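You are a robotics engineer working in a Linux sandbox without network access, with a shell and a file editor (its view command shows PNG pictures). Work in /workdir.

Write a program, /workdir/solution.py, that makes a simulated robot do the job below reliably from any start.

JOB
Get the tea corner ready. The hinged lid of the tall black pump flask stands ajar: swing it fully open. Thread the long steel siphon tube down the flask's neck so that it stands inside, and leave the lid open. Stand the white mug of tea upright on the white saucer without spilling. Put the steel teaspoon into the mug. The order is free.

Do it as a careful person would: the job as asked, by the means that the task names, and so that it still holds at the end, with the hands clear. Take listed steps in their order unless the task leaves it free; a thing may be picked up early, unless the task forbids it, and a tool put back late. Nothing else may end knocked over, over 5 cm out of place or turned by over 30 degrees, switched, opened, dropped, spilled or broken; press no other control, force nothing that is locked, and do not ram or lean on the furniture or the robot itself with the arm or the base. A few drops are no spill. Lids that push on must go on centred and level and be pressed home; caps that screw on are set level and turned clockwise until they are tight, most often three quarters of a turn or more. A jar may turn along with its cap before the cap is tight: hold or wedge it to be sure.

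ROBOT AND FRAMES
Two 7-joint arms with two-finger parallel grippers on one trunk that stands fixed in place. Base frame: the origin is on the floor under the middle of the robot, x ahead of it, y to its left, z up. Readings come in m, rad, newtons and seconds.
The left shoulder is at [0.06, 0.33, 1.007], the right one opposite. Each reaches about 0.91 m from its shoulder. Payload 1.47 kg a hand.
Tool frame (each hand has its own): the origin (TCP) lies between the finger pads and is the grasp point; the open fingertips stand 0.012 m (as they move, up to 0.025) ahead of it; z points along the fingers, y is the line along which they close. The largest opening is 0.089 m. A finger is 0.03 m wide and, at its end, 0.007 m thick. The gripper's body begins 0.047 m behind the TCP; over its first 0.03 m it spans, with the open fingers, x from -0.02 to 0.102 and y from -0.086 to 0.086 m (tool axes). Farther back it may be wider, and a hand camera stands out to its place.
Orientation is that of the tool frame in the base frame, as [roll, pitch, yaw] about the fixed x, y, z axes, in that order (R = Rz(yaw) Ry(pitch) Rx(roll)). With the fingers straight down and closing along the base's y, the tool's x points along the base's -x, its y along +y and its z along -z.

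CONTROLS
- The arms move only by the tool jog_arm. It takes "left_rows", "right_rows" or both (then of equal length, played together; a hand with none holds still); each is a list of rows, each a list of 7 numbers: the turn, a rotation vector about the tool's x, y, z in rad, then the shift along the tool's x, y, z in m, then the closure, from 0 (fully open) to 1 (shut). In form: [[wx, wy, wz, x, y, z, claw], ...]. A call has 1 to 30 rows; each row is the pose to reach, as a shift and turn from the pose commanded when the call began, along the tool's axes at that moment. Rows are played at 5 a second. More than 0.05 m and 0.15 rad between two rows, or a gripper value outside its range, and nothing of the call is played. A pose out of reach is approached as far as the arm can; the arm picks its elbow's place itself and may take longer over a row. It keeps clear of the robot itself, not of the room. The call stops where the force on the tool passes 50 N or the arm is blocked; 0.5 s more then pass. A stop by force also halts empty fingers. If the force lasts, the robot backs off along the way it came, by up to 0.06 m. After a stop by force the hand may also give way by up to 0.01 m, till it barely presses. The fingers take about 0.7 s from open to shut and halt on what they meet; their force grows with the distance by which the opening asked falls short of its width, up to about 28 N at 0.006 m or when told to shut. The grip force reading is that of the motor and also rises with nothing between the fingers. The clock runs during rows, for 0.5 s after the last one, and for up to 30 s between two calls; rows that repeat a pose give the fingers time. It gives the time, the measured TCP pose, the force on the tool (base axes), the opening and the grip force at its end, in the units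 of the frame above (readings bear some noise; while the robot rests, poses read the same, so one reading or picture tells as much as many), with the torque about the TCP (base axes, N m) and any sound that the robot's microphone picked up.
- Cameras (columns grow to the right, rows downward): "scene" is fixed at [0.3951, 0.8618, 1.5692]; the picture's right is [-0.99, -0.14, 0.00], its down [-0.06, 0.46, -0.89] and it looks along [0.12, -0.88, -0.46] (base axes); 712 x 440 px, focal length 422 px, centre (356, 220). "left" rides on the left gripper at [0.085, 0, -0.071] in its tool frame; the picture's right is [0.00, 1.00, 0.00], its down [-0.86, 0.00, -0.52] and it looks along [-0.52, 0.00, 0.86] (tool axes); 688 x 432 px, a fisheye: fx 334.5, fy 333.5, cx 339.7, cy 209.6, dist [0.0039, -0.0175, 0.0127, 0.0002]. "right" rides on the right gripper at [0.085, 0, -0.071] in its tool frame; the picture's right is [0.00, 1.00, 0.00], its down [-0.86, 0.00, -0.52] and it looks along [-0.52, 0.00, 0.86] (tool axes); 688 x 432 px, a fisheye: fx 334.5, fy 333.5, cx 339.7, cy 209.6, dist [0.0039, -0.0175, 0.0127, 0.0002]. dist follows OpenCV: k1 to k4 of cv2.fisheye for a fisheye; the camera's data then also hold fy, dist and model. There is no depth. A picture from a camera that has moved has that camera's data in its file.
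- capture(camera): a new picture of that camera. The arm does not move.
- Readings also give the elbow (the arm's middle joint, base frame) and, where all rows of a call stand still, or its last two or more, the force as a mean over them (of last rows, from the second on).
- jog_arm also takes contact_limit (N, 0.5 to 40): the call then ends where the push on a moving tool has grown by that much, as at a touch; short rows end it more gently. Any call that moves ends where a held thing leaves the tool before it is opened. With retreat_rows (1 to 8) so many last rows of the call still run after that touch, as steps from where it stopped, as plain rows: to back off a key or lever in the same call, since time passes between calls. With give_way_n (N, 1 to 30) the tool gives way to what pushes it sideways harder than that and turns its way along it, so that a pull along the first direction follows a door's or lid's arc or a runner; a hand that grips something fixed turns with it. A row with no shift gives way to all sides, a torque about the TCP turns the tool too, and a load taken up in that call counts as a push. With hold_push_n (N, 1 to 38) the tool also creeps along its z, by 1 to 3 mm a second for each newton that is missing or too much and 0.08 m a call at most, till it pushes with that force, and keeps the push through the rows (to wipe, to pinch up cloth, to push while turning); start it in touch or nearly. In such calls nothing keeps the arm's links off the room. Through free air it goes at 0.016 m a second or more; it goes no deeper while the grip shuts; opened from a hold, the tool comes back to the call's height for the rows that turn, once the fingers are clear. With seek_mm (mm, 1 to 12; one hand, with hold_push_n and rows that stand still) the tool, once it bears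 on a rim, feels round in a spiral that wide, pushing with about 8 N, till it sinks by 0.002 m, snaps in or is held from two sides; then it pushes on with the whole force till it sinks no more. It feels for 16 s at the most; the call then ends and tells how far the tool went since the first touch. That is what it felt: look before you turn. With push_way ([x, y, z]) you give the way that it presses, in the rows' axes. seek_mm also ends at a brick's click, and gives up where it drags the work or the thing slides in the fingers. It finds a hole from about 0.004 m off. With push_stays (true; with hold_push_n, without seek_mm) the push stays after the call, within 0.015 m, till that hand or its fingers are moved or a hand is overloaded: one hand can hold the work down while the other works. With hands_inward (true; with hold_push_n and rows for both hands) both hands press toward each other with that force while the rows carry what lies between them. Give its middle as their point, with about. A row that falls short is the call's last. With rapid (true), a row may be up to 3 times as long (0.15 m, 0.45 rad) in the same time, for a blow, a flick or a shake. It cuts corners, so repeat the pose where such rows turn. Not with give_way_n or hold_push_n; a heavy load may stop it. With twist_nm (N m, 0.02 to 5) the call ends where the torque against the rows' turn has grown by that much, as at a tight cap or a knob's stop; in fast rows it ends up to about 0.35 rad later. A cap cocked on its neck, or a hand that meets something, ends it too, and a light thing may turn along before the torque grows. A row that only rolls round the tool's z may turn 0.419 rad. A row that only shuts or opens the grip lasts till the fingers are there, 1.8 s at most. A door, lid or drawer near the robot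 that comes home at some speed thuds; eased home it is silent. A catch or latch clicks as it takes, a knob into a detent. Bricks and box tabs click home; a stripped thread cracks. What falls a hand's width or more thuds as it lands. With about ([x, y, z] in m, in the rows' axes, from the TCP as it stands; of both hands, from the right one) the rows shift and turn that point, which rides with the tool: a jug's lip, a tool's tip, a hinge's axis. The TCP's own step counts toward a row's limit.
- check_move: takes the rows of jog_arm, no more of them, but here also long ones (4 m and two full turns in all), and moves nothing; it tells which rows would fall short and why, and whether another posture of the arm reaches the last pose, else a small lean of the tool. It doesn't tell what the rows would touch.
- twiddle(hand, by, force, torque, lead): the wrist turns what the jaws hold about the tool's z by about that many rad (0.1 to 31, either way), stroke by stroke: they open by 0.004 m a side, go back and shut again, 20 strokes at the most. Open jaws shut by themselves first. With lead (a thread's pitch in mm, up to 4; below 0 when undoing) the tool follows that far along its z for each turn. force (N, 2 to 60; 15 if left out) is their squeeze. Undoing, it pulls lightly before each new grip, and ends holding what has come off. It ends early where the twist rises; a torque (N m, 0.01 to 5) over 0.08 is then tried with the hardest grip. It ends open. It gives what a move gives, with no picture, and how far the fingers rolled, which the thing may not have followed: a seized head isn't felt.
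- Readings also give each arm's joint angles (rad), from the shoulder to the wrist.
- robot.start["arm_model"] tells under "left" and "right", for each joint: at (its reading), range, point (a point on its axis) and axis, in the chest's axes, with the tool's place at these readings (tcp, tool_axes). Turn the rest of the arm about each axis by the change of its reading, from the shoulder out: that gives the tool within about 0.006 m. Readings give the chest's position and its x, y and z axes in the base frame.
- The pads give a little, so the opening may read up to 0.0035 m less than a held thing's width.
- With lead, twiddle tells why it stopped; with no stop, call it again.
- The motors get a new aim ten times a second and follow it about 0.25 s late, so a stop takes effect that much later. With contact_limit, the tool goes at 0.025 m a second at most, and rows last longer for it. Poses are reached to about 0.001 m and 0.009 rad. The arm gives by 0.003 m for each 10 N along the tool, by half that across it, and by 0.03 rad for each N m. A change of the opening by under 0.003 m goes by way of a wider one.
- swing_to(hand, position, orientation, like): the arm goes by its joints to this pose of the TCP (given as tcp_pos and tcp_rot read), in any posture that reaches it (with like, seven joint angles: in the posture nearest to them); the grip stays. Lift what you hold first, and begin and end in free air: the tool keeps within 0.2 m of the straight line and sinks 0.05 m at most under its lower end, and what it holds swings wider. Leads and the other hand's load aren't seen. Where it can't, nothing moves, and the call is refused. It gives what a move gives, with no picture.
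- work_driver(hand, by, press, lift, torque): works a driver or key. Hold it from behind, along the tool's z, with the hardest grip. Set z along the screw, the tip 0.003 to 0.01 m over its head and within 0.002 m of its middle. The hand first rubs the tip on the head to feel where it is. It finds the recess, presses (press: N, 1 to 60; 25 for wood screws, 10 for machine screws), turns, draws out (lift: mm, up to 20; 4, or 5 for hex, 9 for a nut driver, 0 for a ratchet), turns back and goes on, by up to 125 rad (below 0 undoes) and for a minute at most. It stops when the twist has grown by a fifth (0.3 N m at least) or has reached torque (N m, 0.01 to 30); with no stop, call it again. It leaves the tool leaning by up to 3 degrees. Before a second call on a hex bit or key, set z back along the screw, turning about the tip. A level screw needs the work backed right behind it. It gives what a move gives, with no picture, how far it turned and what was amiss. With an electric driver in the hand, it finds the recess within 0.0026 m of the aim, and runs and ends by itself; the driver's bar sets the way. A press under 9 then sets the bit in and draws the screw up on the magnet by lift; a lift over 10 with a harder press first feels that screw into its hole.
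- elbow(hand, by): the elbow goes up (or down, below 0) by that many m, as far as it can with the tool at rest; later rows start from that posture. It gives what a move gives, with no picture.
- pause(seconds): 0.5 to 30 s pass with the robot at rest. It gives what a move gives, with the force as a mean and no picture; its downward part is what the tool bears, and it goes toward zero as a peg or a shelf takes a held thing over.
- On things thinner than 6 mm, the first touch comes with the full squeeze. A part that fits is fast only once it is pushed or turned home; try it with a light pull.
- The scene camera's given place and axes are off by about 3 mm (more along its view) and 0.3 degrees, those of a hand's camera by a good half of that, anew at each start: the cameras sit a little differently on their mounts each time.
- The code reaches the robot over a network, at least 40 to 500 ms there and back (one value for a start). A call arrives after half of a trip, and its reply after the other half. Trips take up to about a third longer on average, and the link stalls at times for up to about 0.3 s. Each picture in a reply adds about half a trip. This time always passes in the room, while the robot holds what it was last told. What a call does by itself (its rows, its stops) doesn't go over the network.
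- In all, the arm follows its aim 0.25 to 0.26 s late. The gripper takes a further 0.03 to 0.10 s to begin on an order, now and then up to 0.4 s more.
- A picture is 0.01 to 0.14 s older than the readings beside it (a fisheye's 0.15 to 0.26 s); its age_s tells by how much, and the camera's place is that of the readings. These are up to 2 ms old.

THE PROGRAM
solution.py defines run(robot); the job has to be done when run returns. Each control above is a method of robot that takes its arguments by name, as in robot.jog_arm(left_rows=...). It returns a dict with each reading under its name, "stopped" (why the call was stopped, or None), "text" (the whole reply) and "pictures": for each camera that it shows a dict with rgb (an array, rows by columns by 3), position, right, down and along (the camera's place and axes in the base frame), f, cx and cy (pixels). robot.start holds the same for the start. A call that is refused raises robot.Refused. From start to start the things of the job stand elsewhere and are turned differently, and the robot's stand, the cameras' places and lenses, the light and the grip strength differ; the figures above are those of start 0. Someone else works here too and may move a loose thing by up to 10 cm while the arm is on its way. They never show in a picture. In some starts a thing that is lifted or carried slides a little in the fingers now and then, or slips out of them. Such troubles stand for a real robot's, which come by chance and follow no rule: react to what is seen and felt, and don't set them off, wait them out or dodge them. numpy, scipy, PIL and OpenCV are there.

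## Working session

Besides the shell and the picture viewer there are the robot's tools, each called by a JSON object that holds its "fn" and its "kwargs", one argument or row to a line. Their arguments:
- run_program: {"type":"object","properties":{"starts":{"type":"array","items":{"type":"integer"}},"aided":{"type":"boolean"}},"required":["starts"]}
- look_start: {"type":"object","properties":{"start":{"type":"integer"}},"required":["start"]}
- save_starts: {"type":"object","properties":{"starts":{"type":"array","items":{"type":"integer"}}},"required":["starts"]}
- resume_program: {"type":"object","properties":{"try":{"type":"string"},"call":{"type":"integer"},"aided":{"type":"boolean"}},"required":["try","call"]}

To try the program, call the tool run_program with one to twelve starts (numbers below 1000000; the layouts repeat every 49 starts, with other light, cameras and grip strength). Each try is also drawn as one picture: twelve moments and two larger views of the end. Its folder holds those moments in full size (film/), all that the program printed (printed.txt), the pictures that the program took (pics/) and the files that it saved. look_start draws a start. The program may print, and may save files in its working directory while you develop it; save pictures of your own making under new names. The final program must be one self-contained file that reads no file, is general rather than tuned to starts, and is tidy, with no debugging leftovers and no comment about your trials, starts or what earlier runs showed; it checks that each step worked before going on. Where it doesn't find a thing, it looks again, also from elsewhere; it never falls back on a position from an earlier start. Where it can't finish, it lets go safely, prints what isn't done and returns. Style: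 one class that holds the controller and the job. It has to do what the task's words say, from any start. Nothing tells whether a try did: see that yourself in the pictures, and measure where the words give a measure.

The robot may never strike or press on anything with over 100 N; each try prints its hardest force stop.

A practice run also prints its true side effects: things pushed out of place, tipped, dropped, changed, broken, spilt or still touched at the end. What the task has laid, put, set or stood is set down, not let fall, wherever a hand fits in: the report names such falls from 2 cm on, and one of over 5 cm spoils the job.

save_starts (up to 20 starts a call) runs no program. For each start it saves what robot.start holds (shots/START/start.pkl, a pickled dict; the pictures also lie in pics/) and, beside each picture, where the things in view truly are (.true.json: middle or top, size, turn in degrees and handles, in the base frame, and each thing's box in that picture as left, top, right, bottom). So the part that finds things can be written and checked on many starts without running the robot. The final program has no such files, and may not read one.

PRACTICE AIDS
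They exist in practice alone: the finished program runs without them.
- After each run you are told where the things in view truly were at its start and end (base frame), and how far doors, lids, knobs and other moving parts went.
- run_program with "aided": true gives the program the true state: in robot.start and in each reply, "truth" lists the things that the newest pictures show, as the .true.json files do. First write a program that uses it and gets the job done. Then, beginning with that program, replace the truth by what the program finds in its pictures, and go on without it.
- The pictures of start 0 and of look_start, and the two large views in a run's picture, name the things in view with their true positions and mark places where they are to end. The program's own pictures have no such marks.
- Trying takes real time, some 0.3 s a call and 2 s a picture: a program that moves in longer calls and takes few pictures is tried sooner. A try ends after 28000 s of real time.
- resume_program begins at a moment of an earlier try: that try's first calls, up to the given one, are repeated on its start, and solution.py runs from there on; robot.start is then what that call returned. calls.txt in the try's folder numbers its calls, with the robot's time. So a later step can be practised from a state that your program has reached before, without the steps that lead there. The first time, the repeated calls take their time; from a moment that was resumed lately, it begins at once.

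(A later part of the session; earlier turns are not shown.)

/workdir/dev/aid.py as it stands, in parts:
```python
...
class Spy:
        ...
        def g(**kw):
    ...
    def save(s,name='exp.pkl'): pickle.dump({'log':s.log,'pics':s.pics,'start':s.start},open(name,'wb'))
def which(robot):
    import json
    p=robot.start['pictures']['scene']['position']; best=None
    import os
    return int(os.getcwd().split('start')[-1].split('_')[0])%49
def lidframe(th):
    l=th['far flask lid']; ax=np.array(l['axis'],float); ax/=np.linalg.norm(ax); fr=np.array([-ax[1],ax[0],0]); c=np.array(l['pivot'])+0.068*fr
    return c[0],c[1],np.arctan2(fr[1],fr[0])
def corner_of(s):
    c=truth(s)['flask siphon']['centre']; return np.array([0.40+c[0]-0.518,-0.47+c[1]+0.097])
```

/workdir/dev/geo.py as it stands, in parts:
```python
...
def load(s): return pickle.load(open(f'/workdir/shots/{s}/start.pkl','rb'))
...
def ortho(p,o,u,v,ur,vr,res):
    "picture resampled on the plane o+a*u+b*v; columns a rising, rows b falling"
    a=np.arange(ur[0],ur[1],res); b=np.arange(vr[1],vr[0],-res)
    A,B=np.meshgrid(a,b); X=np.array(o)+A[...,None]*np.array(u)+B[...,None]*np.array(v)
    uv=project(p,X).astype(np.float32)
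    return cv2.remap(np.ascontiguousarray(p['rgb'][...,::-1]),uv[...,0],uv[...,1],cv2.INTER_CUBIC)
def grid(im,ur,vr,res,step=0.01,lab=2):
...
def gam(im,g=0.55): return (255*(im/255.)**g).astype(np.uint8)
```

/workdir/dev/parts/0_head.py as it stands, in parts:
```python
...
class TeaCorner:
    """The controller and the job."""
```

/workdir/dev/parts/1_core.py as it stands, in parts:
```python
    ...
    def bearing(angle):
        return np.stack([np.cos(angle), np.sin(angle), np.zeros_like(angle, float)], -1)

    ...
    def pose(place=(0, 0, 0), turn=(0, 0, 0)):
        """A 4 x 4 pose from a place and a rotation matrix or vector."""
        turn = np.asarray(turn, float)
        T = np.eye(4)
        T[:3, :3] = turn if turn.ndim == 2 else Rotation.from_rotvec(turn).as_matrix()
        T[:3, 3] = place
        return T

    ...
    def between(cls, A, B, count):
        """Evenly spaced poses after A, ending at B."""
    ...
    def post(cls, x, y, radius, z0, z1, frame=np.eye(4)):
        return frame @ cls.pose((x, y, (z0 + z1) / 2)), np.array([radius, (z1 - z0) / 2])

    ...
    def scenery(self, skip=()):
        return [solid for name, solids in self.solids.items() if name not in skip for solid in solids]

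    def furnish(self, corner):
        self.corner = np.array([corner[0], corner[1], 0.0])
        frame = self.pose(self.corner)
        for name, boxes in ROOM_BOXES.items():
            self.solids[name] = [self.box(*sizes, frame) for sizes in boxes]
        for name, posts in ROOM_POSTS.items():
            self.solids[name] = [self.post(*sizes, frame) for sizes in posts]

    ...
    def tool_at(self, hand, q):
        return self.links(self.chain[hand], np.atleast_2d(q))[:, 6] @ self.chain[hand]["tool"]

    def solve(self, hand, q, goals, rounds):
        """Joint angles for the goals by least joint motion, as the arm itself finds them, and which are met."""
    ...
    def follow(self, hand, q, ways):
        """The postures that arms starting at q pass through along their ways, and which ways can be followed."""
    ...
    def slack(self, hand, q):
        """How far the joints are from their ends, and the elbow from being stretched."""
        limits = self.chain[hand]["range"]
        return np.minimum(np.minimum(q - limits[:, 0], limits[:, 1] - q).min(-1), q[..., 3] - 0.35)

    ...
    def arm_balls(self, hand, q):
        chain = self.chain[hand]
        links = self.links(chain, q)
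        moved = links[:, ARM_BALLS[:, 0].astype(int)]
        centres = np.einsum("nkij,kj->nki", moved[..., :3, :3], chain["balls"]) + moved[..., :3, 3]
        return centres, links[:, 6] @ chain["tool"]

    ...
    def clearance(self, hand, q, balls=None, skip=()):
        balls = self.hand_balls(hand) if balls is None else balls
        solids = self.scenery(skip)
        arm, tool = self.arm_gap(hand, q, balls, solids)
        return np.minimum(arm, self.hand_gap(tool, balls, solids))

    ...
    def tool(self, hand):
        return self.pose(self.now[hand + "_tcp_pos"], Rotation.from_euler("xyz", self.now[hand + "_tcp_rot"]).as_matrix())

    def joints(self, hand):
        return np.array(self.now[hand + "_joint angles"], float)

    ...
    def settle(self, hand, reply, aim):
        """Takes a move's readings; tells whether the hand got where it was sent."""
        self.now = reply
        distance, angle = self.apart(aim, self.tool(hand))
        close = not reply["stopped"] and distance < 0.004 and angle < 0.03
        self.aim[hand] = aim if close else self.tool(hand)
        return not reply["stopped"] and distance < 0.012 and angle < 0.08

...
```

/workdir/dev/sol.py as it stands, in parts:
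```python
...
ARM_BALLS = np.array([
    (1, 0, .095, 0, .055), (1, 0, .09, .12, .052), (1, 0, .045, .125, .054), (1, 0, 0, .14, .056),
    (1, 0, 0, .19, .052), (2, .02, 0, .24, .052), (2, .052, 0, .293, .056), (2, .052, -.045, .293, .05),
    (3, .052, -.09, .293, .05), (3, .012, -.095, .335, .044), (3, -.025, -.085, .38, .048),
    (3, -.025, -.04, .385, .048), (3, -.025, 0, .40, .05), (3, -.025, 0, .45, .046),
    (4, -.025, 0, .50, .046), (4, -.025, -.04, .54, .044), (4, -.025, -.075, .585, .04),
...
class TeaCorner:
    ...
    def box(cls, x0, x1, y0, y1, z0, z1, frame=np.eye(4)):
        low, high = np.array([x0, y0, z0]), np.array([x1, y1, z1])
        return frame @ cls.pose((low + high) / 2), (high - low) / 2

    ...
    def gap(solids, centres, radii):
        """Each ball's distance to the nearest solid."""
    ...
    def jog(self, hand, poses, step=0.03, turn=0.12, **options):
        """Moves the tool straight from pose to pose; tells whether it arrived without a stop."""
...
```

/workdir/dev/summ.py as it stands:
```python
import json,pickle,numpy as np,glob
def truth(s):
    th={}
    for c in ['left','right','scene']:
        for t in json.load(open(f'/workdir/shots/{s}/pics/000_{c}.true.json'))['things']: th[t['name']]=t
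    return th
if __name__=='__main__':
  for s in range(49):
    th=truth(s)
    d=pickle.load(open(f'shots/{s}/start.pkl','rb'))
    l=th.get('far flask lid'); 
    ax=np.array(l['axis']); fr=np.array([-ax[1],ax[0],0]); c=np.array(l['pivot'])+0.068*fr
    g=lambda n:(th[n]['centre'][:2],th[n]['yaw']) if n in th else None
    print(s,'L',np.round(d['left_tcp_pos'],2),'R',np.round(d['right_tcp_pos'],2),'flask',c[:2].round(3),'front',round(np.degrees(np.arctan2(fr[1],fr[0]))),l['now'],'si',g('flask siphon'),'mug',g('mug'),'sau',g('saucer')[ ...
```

View /workdir/view/m.png

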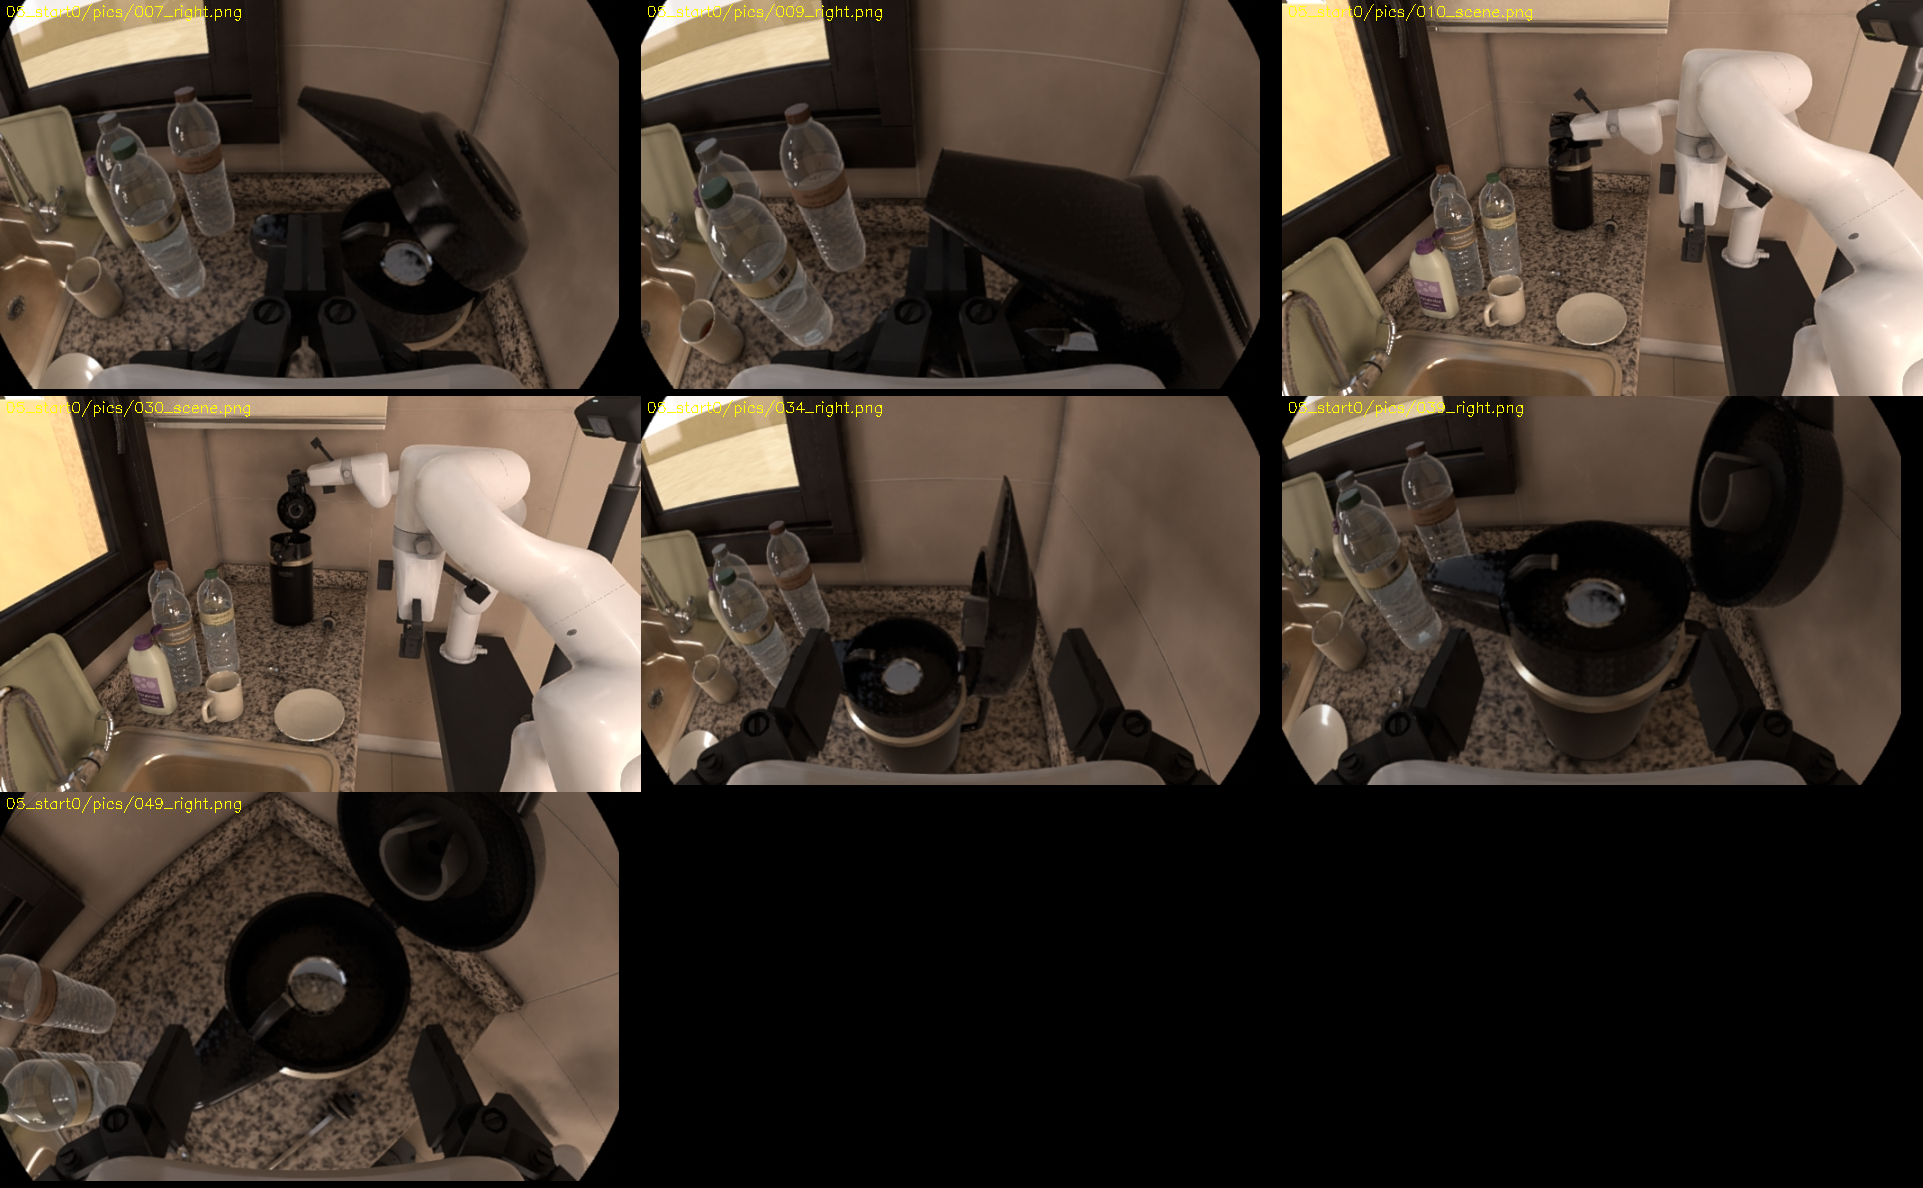

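```bash
cd /workdir/dev; python3 -c "
from geo import *
from aid import *
D=pickle.load(open('../runs/005_start0/exp.pkl','rb'))
class R: start=D['start']
c=TeaCorner(R); c.furnish(corner_of(0))
for n,kw,r in D['log'][-8:]:
    q=np.array(r['right_joint angles']); print(np.array(kw['like']),q,c.clearance('right',np.array([kw['like'],q])),r['right_elbow'])
print(D['log'][-1][2]['text'][-600:])
P=D['pics']
for t in P[-1]['truth']: print(t)
x,y,yaw=lidframe({t['name']:t for p in P[-3:] for t in p['truth']}); print(x,y,yaw)
fr=c.bearing(yaw); sd=np.cross(Z,fr)
ur=(-0.09,0.15);vr=(-0.08,0.08)
ims=[grid(gam(ortho(p,[x,y,z],fr,sd,ur,vr,0.0004),0.4),ur,vr,0.0004) for z in (1.175,1.15) for p in P[-3:]]
ur=(-0.15,0.15);vr=(0.88,1.4)
ims2=[grid(gam(ortho(p,[x,y,0],fr,Z,ur,vr,0.0008),0.45),ur,vr,0.0008) for p in P[-3:-1]]
sd2=-sd
ims2+=[grid(gam(ortho(P[3],[x,y,0]-0.075*fr,sd,Z,ur,vr,0.0008),0.45),ur,vr,0.0008)]
A=np.vstack([np.hstack(ims[:3]),np.hstack(ims[3:])]);B=np.hstack(ims2);B=np.pad(B,((0,0),(0,A.shape[1]-B.shape[1]),(0,0)))
cv2.imwrite('../view/m.png',np.vstack([A,B]))
"
```

```text
[-0.317 -0.612  0.464  2.538 -0.002 -0.136  0.271] [-0.321 -0.613  0.459  2.538 -0.044 -0.134  0.307] [0.079 0.079] [-0.0566, -0.2701, 1.2728]
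[-0.323 -0.61   0.471  2.517 -0.046 -0.092  0.287] [-0.319 -0.611  0.464  2.519 -0.058 -0.093  0.293] [0.082 0.081] [-0.0542, -0.2647, 1.2727]
[-0.358 -0.604  0.573  2.316  0.051  0.193  0.133] [-0.351 -0.602  0.565  2.318  0.019  0.192  0.162] [0.093 0.091] [-0.051, -0.2588, 1.2713]
[-0.611 -0.692  0.789  1.955  0.375  0.741  0.022] [-0.586 -0.675  0.78   1.957  0.337  0.733  0.049] [0.037 0.037] [-0.0474, -0.2108, 1.2588]
[-0.939 -0.838  0.92   1.79   0.675  1.037  0.155] [-0.902 -0.812  0.92   1.801  0.632  1.009  0.182] [0.027 0.028] [-0.0233, -0.155, 1.2328]
[-1.015 -0.871  0.945  1.753  0.733  1.102  0.187] [-0.915 -0.771  0.956  1.765  0.588  1.035  0.269] [0.028 0.027] [-0.0153, -0.1616, 1.238]
[-1.422 -1.03   1.028  1.555  0.929  1.397  0.366] [-1.199 -0.7    1.199  1.597  0.489  1.168  0.592] [0.049 0.05 ] [0.043, -0.1487, 1.2419]
[-1.827 -1.137  0.963  1.23   0.851  1.571  0.475] [-1.628 -0.784  1.332  1.269  0.3    1.368  0.728] [0.039 0.02 ] [0.1244, -0.1346, 1.2229]
, -0.1, 0.3]
left_moment: [-0.03, 0.0, -0.01]
left_opening: 0.0889
left_grip_force: 0.0
left_joint angles: [1.518, -0.895, -0.569, 1.693, -0.541, 2.183, -2.335]
left_elbow: [0.0779, 0.5347, 1.2255]
right_tcp_pos: [0.6086, -0.1945, 1.2638]
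right_tcp_rot: [3.14, -0.782, -0.782]
right_ft_force: [1.0, 0.1, 0.5]
right_moment: [-0.03, -0.02, -0.01]
right_opening: 0.0887
right_grip_force: 0.0
right_joint angles: [-1.628, -0.784, 1.332, 1.269, 0.3, 1.368, 0.728]
right_elbow: [0.1244, -0.1346, 1.2229]
chest position: [-0.0001, 0.0, 1.0068]
chest axes: [[1.0, 0.0, 0.0], [0.0, 1.0, 0.0], [0.0, 0.0, 1.0]]
{'name': 'far flask lid', 'centre': [0.64, -0.338, 1.263], 'handles': [[0.64, -0.335, 1.346]], 'moves': 'turns', 'axis': [1.0, -0.05, 0.0], 'pivot': [0.641, -0.312, 1.179], 'now': 95.0, 'shut_open': [0.0, 95.0]}
{'name': 'flask siphon', 'centre': [0.518, -0.097, 0.915], 'size': [0.047, 0.047, 0.237], 'yaw': 148.0, 'tilt': 84, 'foot_top_z': [0.877, 0.954]}
{'name': 'mug', 'centre': [0.716, 0.236, 0.945], 'size': [0.116, 0.077, 0.089], 'yaw': 72.0, 'tilt': 0, 'foot_top_z': [0.9, 0.989], 'handles': [[0.732, 0.284, 0.951]]}
{'name': 'saucer', 'centre': [0.512, 0.213, 0.911], 'size': [0.162, 0.162, 0.021], 'yaw': -72.0, 'tilt': 0, 'foot_top_z': [0.9, 0.921]}
{'name': 'teaspoon', 'centre': [0.59, 0.07, 0.907], 'size': [0.14, 0.029, 0.014], 'yaw': 0.0, 'tilt': 0, 'foot_top_z': [0.9, 0.914], 'handles': [[0.571, 0.07, 0.907]]}
{'name': 'far flask pump', 'centre': [0.639, -0.358, 1.243], 'handles': [[0.639, -0.362, 1.243]], 'moves': 'slides', 'axis': [0.05, 1.0, 0.09], 'now': -0.0, 'shut_open': [0.0, 0.022]}
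{'name': 'pump flask', 'centre': [0.645, -0.23, 1.046], 'size': [0.143, 0.244, 0.292], 'yaw': 177.0, 'tilt': 0, 'foot_top_z': [0.9, 1.192], 'handles': [[0.64, -0.343, 1.065]]}
{'name': 'bottle cap', 'centre': [0.776, 0.064, 1.187], 'size': [0.032, 0.032, 0.014], 'yaw': -140.0, 'tilt': 0, 'foot_top_z': [1.18, 1.194]}
{'name': 'water bottle', 'centre': [0.776, 0.064, 1.045], 'size': [0.085, 0.085, 0.291], 'yaw': -140.0, 'tilt': 0, 'foot_top_z': [0.9, 1.191]}
{'name': 'bottle cap', 'centre': [0.923, 0.033, 1.187], 'size': [0.032, 0.032, 0.014], 'yaw': -65.0, 'tilt': 0, 'foot_top_z': [1.18, 1.194]}
{'name': 'bottle cap', 'centre': [0.853, 0.138, 1.187], 'size': [0.032, 0.032, 0.014], 'yaw': -132.0, 'tilt': 0, 'foot_top_z': [1.18, 1.194]}
0.6443957579521847 -0.24408484095630656 1.5208379310729538
```

View /workdir/view/m.png

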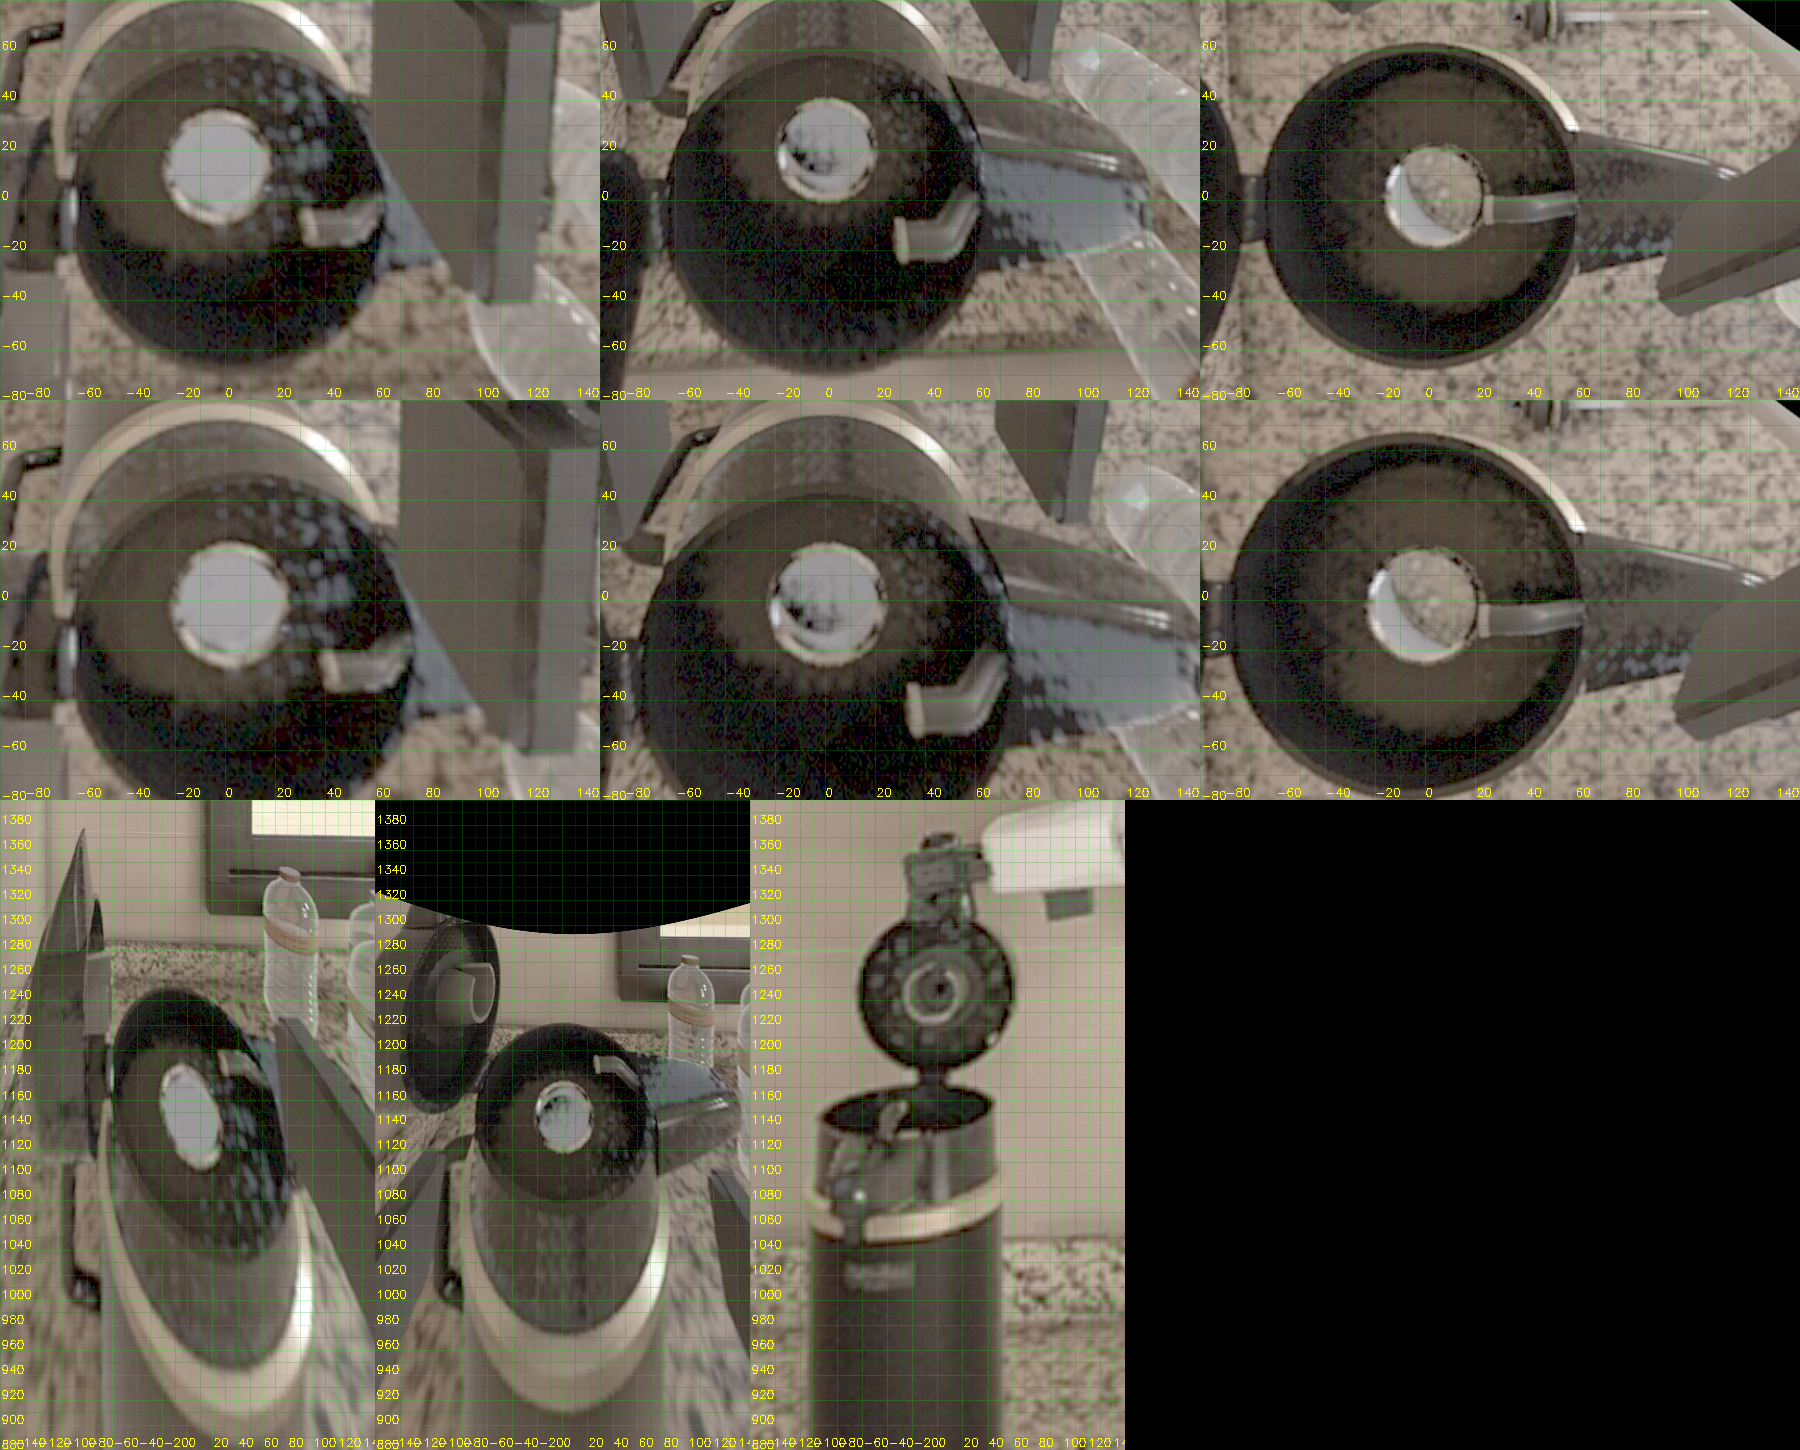

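```bash
cd /workdir/dev; python3 -c "
from geo import *
from aid import *
D=pickle.load(open('../runs/005_start0/exp.pkl','rb'))
class R: start=D['start']
c=TeaCorner(R); c.furnish(corner_of(0))
q0=np.array(D['start']['right_joint angles']); h='right'
for n,kw,r in D['log']:
    q=np.array(r['right_joint angles'])
    if n=='swing_to':
        like=np.array(kw['like']); way=c.tool_at(h,np.linspace(q0,like,30)); al,g=c.follow(h,q0[None],way[None])
        way2=c.between(way[0],way[-1],30); al2,g=c.follow(h,q0[None],way2[None])
        arm,_=c.arm_balls(h,np.array([like,q]))
        print('like',(like-q).round(2),'track',(al[0,-1]-q).round(2),'line',(al2[0,-1]-q).round(2),'mast',c.gap(c.trunk,arm,ARM_BALLS[:,4]).min(1))
    q0=q
D=pickle.load(open('../runs/004_start0/exp1.pkl','rb'))
print(c.gap(c.trunk,c.arm_balls(h,np.array([R.start['right_joint angles']]+[l['right_joint angles'] for l in D['log']]))[0],ARM_BALLS[:,4]).min(1))
"
```

```text
like [-0. -0. -0. -0.  0. -0. -0.] track [ 0.08  0.02 -0.03  0.   -0.04 -0.02  0.04] line [ 0.08  0.02 -0.03  0.   -0.04 -0.02  0.05] mast [0.126 0.126]
like [-0.   -0.    0.    0.    0.01 -0.   -0.01] track [ 0.13  0.06 -0.06  0.   -0.12 -0.01  0.09] line [ 0.13  0.06 -0.06  0.   -0.13 -0.01  0.1 ] mast [0.108 0.109]
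like [ 0.    0.   -0.   -0.   -0.01 -0.    0.01] track [ 0.07  0.06 -0.06 -0.01 -0.24  0.01  0.18] line [ 0.07  0.06 -0.06 -0.01 -0.24  0.01  0.18] mast [0.09  0.089]
like [-0.    0.    0.01  0.    0.03  0.   -0.03] track [-0.    0.   -0.   -0.   -0.01  0.    0.01] line [-0.    0.   -0.   -0.   -0.01  0.    0.01] mast [0.131 0.131]
like [-0.    0.    0.01 -0.    0.06  0.   -0.05] track [ 0.  0. -0. -0.  0.  0. -0.] line [ 0.    0.   -0.   -0.    0.    0.   -0.01] mast [0.165 0.165]
like [ 0.01  0.    0.01 -0.    0.07  0.   -0.06] track [ 0.01  0.   -0.01 -0.   -0.    0.   -0.  ] line [ 0.01  0.   -0.01 -0.   -0.    0.   -0.  ] mast [0.167 0.167]
like [ 0.    0.    0.    0.    0.04 -0.   -0.04] track [ 0.  0. -0.  0. -0. -0. -0.] line [ 0.  0. -0.  0. -0. -0. -0.] mast [0.167 0.167]
like [-0.    0.    0.01 -0.    0.01  0.   -0.01] track [-0.  0.  0. -0.  0.  0.  0.] line [-0.  0.  0. -0.  0.  0.  0.] mast [0.168 0.168]
like [-0.01 -0.    0.01 -0.    0.03  0.   -0.03] track [ 0.06  0.02 -0.05 -0.   -0.11  0.    0.08] line [ 0.06  0.02 -0.06 -0.   -0.12  0.    0.08] mast [0.169 0.169]
like [-0.03 -0.02  0.01 -0.    0.04  0.01 -0.03] track [ 0.24  0.12 -0.13  0.01 -0.29 -0.03  0.19] line [ 0.25  0.12 -0.13  0.01 -0.29 -0.03  0.2 ] mast [0.122 0.122]
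like [-0.04 -0.03 -0.   -0.01  0.04  0.03 -0.03] track [ 0.19  0.16 -0.02  0.02 -0.27 -0.09  0.16] line [ 0.19  0.16 -0.02  0.02 -0.27 -0.09  0.16] mast [0.075 0.08 ]
like [-0.1  -0.1  -0.01 -0.01  0.14  0.07 -0.08] track [-0.03 -0.03 -0.   -0.    0.04  0.01 -0.02] line [-0.03 -0.03 -0.   -0.    0.04  0.01 -0.02] mast [0.069 0.088]
like [-0.22 -0.33 -0.17 -0.04  0.44  0.23 -0.23] track [-0.03 -0.04 -0.02 -0.    0.06  0.02 -0.03] line [-0.03 -0.04 -0.02 -0.    0.06  0.02 -0.03] mast [0.1   0.115]
like [-0.2  -0.35 -0.37 -0.04  0.55  0.2  -0.25] track [ 0.   -0.01 -0.01  0.01  0.01 -0.   -0.  ] line [ 0.   -0.01 -0.01  0.    0.01 -0.   -0.01] mast [0.151 0.155]
[0.135 0.097 0.093 0.14  0.127 0.144 0.054 0.115 0.049 0.024 0.024 0.024]
```

```bash
cd /workdir
cat > solution.py <<'E'
import sys
sys.path.insert(0,'/workdir/dev')
from aid import *
def run(robot):
    s=which(robot); th=truth(s); r=Spy(robot,False); c=TeaCorner(r); c.furnish(corner_of(s))
    x,y,yaw=lidframe(th); F=c.pose((x,y,0),yaw*Z)
    c.solids['flask']=[c.post(0,0,.14,.9,1.3,F)]
    rng=np.random.default_rng(1)
    def sw(h,g):
        T=c.tool_at(h,g)[0]; q0=c.joints(h)
        al,_=c.follow(h,q0[None],c.tool_at(h,np.linspace(q0,g,30))[None])
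        try: rep=r.swing_to(hand=h,position=T[:3,3].tolist(),like=g.tolist(),orientation=Rotation.from_matrix(T[:3,:3]).as_euler('xyz').tolist())
        except r.Refused as e: print('refused',e,g,c.clearance(h,g[None])); return
        t0=c.now['time_s']; c.settle(h,rep,T); q=c.joints(h)
        arm,_=c.arm_balls(h,g[None])
        print(h,'move %.2f'%np.abs(g-q0).max(),'off like %.2f track %.2f'%(np.abs(q-g).max(),np.abs(q-al[0,-1]).max()),'dt %.1f'%(rep['time_s']-t0),'clr %.3f mast %.3f slack %.2f'%(c.clearance(h,g[None])[0],c.gap(c.trunk[:2],arm,ARM_BALLS[:,4]).min(),c.slack(h,g)),g.round(2),rep['stopped'] or '')
    for h in ['right','left']:
      for k in range(22):
        for _ in range(3000):
            q0=c.joints(h); g=q0+rng.normal(0,[0.15,0.4,0.7][k%3],7)
            if k%2: g,met=c.solve(h,g[None],c.tool(h)[None],20); g=g[0]
            line=np.linspace(q0,g,20); p=c.tool_at(h,line)[:,:3,3]
            if c.slack(h,g)>0.15 and c.clearance(h,line)[3:].min()>0.03 and 0.2<p[-1,0]<0.6 and abs(p[-1,1])<0.4 and p[-1,2]<1.45 and np.linalg.norm(p-np.linspace(p[0],p[-1],20),axis=1).max()<0.1: break
        else: continue
        sw(h,g)
    T=c.tool(h); T[2,3]=0.88
    try: print(r.swing_to(hand=h,position=[0.55,0.0,0.89],orientation=[3.14,0,3.14])['text'][-500:])
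    except r.Refused as e: print(e)
    r.save()
E
```

```text
(no output)
```

{"fn": "run_program", "kwargs": {
  "starts": [0],
  "aided": true
}}

```text
start 0: the program ran to its end; ended at 96 s after 24 calls; force stops 0; side effects: cover saucer was pushed out of place; cover saucer is still touched; teaspoon is still touched; picture: runs/006_start0/film.png
truly, at the start (base frame, m): far flask lid middle [0.651, -0.247, 1.243], turned to 34.3 degrees (shut 0.0, open 95.0); flask siphon middle [0.518, -0.097, 0.915], turned 148.0 degrees; mug middle [0.716, 0.236, 0.945], turned 72.0 degrees; saucer middle [0.512, 0.213, 0.911], turned -72.0 degrees; teaspoon middle [0.59, 0.07, 0.907], turned 0.0 degrees; pump flask middle [0.654, -0.226, 1.046], turned 171.0 degrees
truly, at the end (base frame, m): far flask lid middle [0.651, -0.247, 1.243], turned to 34.3 degrees (shut 0.0, open 95.0); flask siphon middle [0.507, -0.106, 0.915], turned 162.0 degrees; mug middle [0.716, 0.236, 0.945], turned 72.0 degrees; saucer middle [0.569, 0.099, 0.929], turned -106.0 degrees; teaspoon middle [0.556, -0.059, 0.905], turned -36.0 degrees; water bottle middle [0.776, 0.064, 1.045], turned -140.0 degrees; far flask pump middle [0.647, -0.274, 1.251], slid to -0.0 (shut 0.0, open 0.022); pump flask middle [0.654, -0.226, 1.046], turned 171.0 degrees; water bottle middle [0.853, 0.138, 1.045], turned -132.0 degrees; bottle cap middle [0.776, 0.064, 1.187], turned -140.0 degrees; water bottle middle [0.923, 0.033, 1.045], turned -65.0 degrees; dish soap bottle middle [0.878, 0.23, 1.003], turned 174.0 degrees; soap bottle flip cap middle [0.855, 0.204, 1.106], turned to 152.0 degrees (shut 0.0, open 160.0); bottle cap middle [0.853, 0.138, 1.187], turned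 -132.0 degrees
truly, parts that move: far flask lid turns from 0 (shut) to 95 (open) degrees: 34.3 at the start, 34.3 to 34.3 on the way, 34.3 at the end; soap bottle flip cap turns from 0 (shut) to 160 (open) degrees: 152 at the start, 152 to 152 on the way, 152 at the end; far flask pump slides from 0 (shut) to 22 (open) mm: -0 at the start, -0 to -0 on the way, -0 at the end
  1.78 -2.49] 
left move 0.15 off like 0.02 track 0.01 dt 1.9 clr 0.090 mast 0.181 slack 0.50 [ 0.18 -0.4  -0.15  1.97  0.07  1.9  -2.56] 
left move 0.02 off like 0.02 track 0.00 dt 1.6 clr 0.090 mast 0.181 slack 0.50 [ 0.18 -0.4  -0.15  1.96  0.07  1.9  -2.56] 
left move 0.58 off like 0.03 track 0.48 dt 1.6 clr 0.090 mast 0.204 slack 0.53 [-0.38 -0.21  0.15  1.79  0.35  1.92 -2.53] 
left move 0.08 off like 0.08 track 0.00 dt 0.9 clr 0.090 mast 0.207 slack 0.52 [-0.42 -0.21  0.19  1.79  0.35  1.93 -2.53] 
left move 0.57 off like 0.10 track 0.10 dt 1.8 clr 0.081 mast 0.125 slack 0.53 [-0.35 -0.78  0.49  1.97  0.35  2.11 -2.52] 
left move 0.16 off like 0.10 track 0.07 dt 1.0 clr 0.076 mast 0.120 slack 0.49 [-0.42 -0.81  0.51  1.97  0.37  2.13 -2.57] 
left move 0.20 off like 0.10 track 0.02 dt 1.1 clr 0.068 mast 0.132 slack 0.60 [-0.45 -0.58  0.53  1.85  0.49  2.26 -2.46] 
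left move 0.04 off like 0.01 track 0.03 dt 1.0 clr 0.077 mast 0.145 slack 0.66 [-0.31 -0.54  0.45  1.85  0.47  2.22 -2.39] 
left move 1.10 off like 0.02 track 0.61 dt 2.2 clr 0.114 mast 0.200 slack 0.99 [-0.13 -0.1  -0.58  1.34  1.18  1.93 -1.3 ] 
left move 0.02 off like 0.02 track 0.00 dt 0.9 clr 0.114 mast 0.200 slack 0.99 [-0.13 -0.11 -0.58  1.34  1.18  1.92 -1.3 ] 
left move 0.58 off like 0.01 track 0.17 dt 1.6 clr 0.110 mast 0.201 slack 1.07 [-0.12  0.18 -0.19  1.92  1.34  2.04 -1.49] 
left move 0.16 off like 0.04 track 0.12 dt 1.1 clr 0.110 mast 0.211 slack 1.09 [-0.26  0.18 -0.03  1.93  1.33  2.01 -1.49] 
left move 0.24 off like 0.01 track 0.22 dt 1.1 clr 0.109 mast 0.223 slack 0.99 [-0.41  0.23  0.17  1.8   1.15  2.11 -1.54] 
left move 0.16 off like 0.04 track 0.12 dt 1.1 clr 0.107 mast 0.211 slack 0.97 [-0.26  0.23  0.    1.79  1.17  2.14 -1.55] 
left move 0.78 off like 0.05 track 0.60 dt 1.8 clr 0.039 mast 0.194 slack 0.47 [-0.    0.44 -0.74  1.04  1.11  2.64 -0.98] 
left move 0.13 off like 0.02 track 0.11 dt 1.0 clr 0.049 mast 0.200 slack 0.51 [-0.11  0.41 -0.56  1.05  1.05  2.59 -0.95] 
0.305, 1.133, -2.363]
left_elbow: [0.2351, 0.2719, 1.2396]
right_tcp_pos: [0.4159, -0.1892, 1.3372]
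right_tcp_rot: [-1.812, -0.085, -0.871]
right_ft_force: [-0.3, -0.3, 0.0]
right_moment: [-0.02, 0.0, 0.02]
right_opening: 0.0889
right_grip_force: 0.1
right_joint angles: [0.18, -0.92, 0.023, 2.349, 0.92, 0.611, 0.557]
right_elbow: [-0.139, -0.3651, 1.2235]
chest position: [-0.0006, 0.0002, 1.0068]
chest axes: [[1.0, -0.0001, 0.0006], [0.0001, 1.0, -0.0003], [-0.0006, 0.0003, 1.0]]
stops so far: 1
```

```bash
cd /workdir; head -24 runs/006_start0/printed.txt
```

```text
right move 1.00 off like 1.68 track 1.83 dt 34.2 clr 0.055 mast 0.080 slack 0.42 [-0.43 -1.61  0.39  2.44  0.28  1.57  2.24] stopped (right hand): the arm was blocked (forearm on something outside); the commanded pose is now the measured one
left move 0.33 off like 0.02 track 0.15 dt 31.2 clr 0.091 mast 0.225 slack 0.89 [ 1.33 -0.83 -0.46  1.68 -0.21  2.1  -2.16] 
left move 0.26 off like 0.00 track 0.26 dt 1.2 clr 0.093 mast 0.203 slack 0.70 [ 1.05 -0.74 -0.4   1.69 -0.11  2.07 -2.35] 
left move 0.82 off like 0.00 track 0.58 dt 1.8 clr 0.092 mast 0.185 slack 0.89 [ 0.23 -0.26 -0.18  2.27  0.38  1.92 -2.03] 
left move 0.17 off like 0.02 track 0.16 dt 1.1 clr 0.091 mast 0.185 slack 0.89 [ 0.06 -0.25 -0.02  2.27  0.39  1.94 -2.06] 
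left move 0.44 off like 0.00 track 0.09 dt 1.4 clr 0.091 mast 0.183 slack 0.56 [ 0.33 -0.27 -0.    2.01  0.21  1.79 -2.5 ] 
left move 0.05 off like 0.05 track 0.00 dt 0.9 clr 0.091 mast 0.182 slack 0.57 [ 0.38 -0.27 -0.04  2.01  0.2   1.78 -2.49] 
left move 0.15 off like 0.02 track 0.01 dt 1.9 clr 0.090 mast 0.181 slack 0.50 [ 0.18 -0.4  -0.15  1.97  0.07  1.9  -2.56] 
left move 0.02 off like 0.02 track 0.00 dt 1.6 clr 0.090 mast 0.181 slack 0.50 [ 0.18 -0.4  -0.15  1.96  0.07  1.9  -2.56] 
left move 0.58 off like 0.03 track 0.48 dt 1.6 clr 0.090 mast 0.204 slack 0.53 [-0.38 -0.21  0.15  1.79  0.35  1.92 -2.53] 
left move 0.08 off like 0.08 track 0.00 dt 0.9 clr 0.090 mast 0.207 slack 0.52 [-0.42 -0.21  0.19  1.79  0.35  1.93 -2.53] 
left move 0.57 off like 0.10 track 0.10 dt 1.8 clr 0.081 mast 0.125 slack 0.53 [-0.35 -0.78  0.49  1.97  0.35  2.11 -2.52] 
left move 0.16 off like 0.10 track 0.07 dt 1.0 clr 0.076 mast 0.120 slack 0.49 [-0.42 -0.81  0.51  1.97  0.37  2.13 -2.57] 
left move 0.20 off like 0.10 track 0.02 dt 1.1 clr 0.068 mast 0.132 slack 0.60 [-0.45 -0.58  0.53  1.85  0.49  2.26 -2.46] 
left move 0.04 off like 0.01 track 0.03 dt 1.0 clr 0.077 mast 0.145 slack 0.66 [-0.31 -0.54  0.45  1.85  0.47  2.22 -2.39] 
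left move 1.10 off like 0.02 track 0.61 dt 2.2 clr 0.114 mast 0.200 slack 0.99 [-0.13 -0.1  -0.58  1.34  1.18  1.93 -1.3 ] 
left move 0.02 off like 0.02 track 0.00 dt 0.9 clr 0.114 mast 0.200 slack 0.99 [-0.13 -0.11 -0.58  1.34  1.18  1.92 -1.3 ] 
left move 0.58 off like 0.01 track 0.17 dt 1.6 clr 0.110 mast 0.201 slack 1.07 [-0.12  0.18 -0.19  1.92  1.34  2.04 -1.49] 
left move 0.16 off like 0.04 track 0.12 dt 1.1 clr 0.110 mast 0.211 slack 1.09 [-0.26  0.18 -0.03  1.93  1.33  2.01 -1.49] 
left move 0.24 off like 0.01 track 0.22 dt 1.1 clr 0.109 mast 0.223 slack 0.99 [-0.41  0.23  0.17  1.8   1.15  2.11 -1.54] 
left move 0.16 off like 0.04 track 0.12 dt 1.1 clr 0.107 mast 0.211 slack 0.97 [-0.26  0.23  0.    1.79  1.17  2.14 -1.55] 
left move 0.78 off like 0.05 track 0.60 dt 1.8 clr 0.039 mast 0.194 slack 0.47 [-0.    0.44 -0.74  1.04  1.11  2.64 -0.98] 
left move 0.13 off like 0.02 track 0.11 dt 1.0 clr 0.049 mast 0.200 slack 0.51 [-0.11  0.41 -0.56  1.05  1.05  2.59 -0.95] 
0.305, 1.133, -2.363]
```

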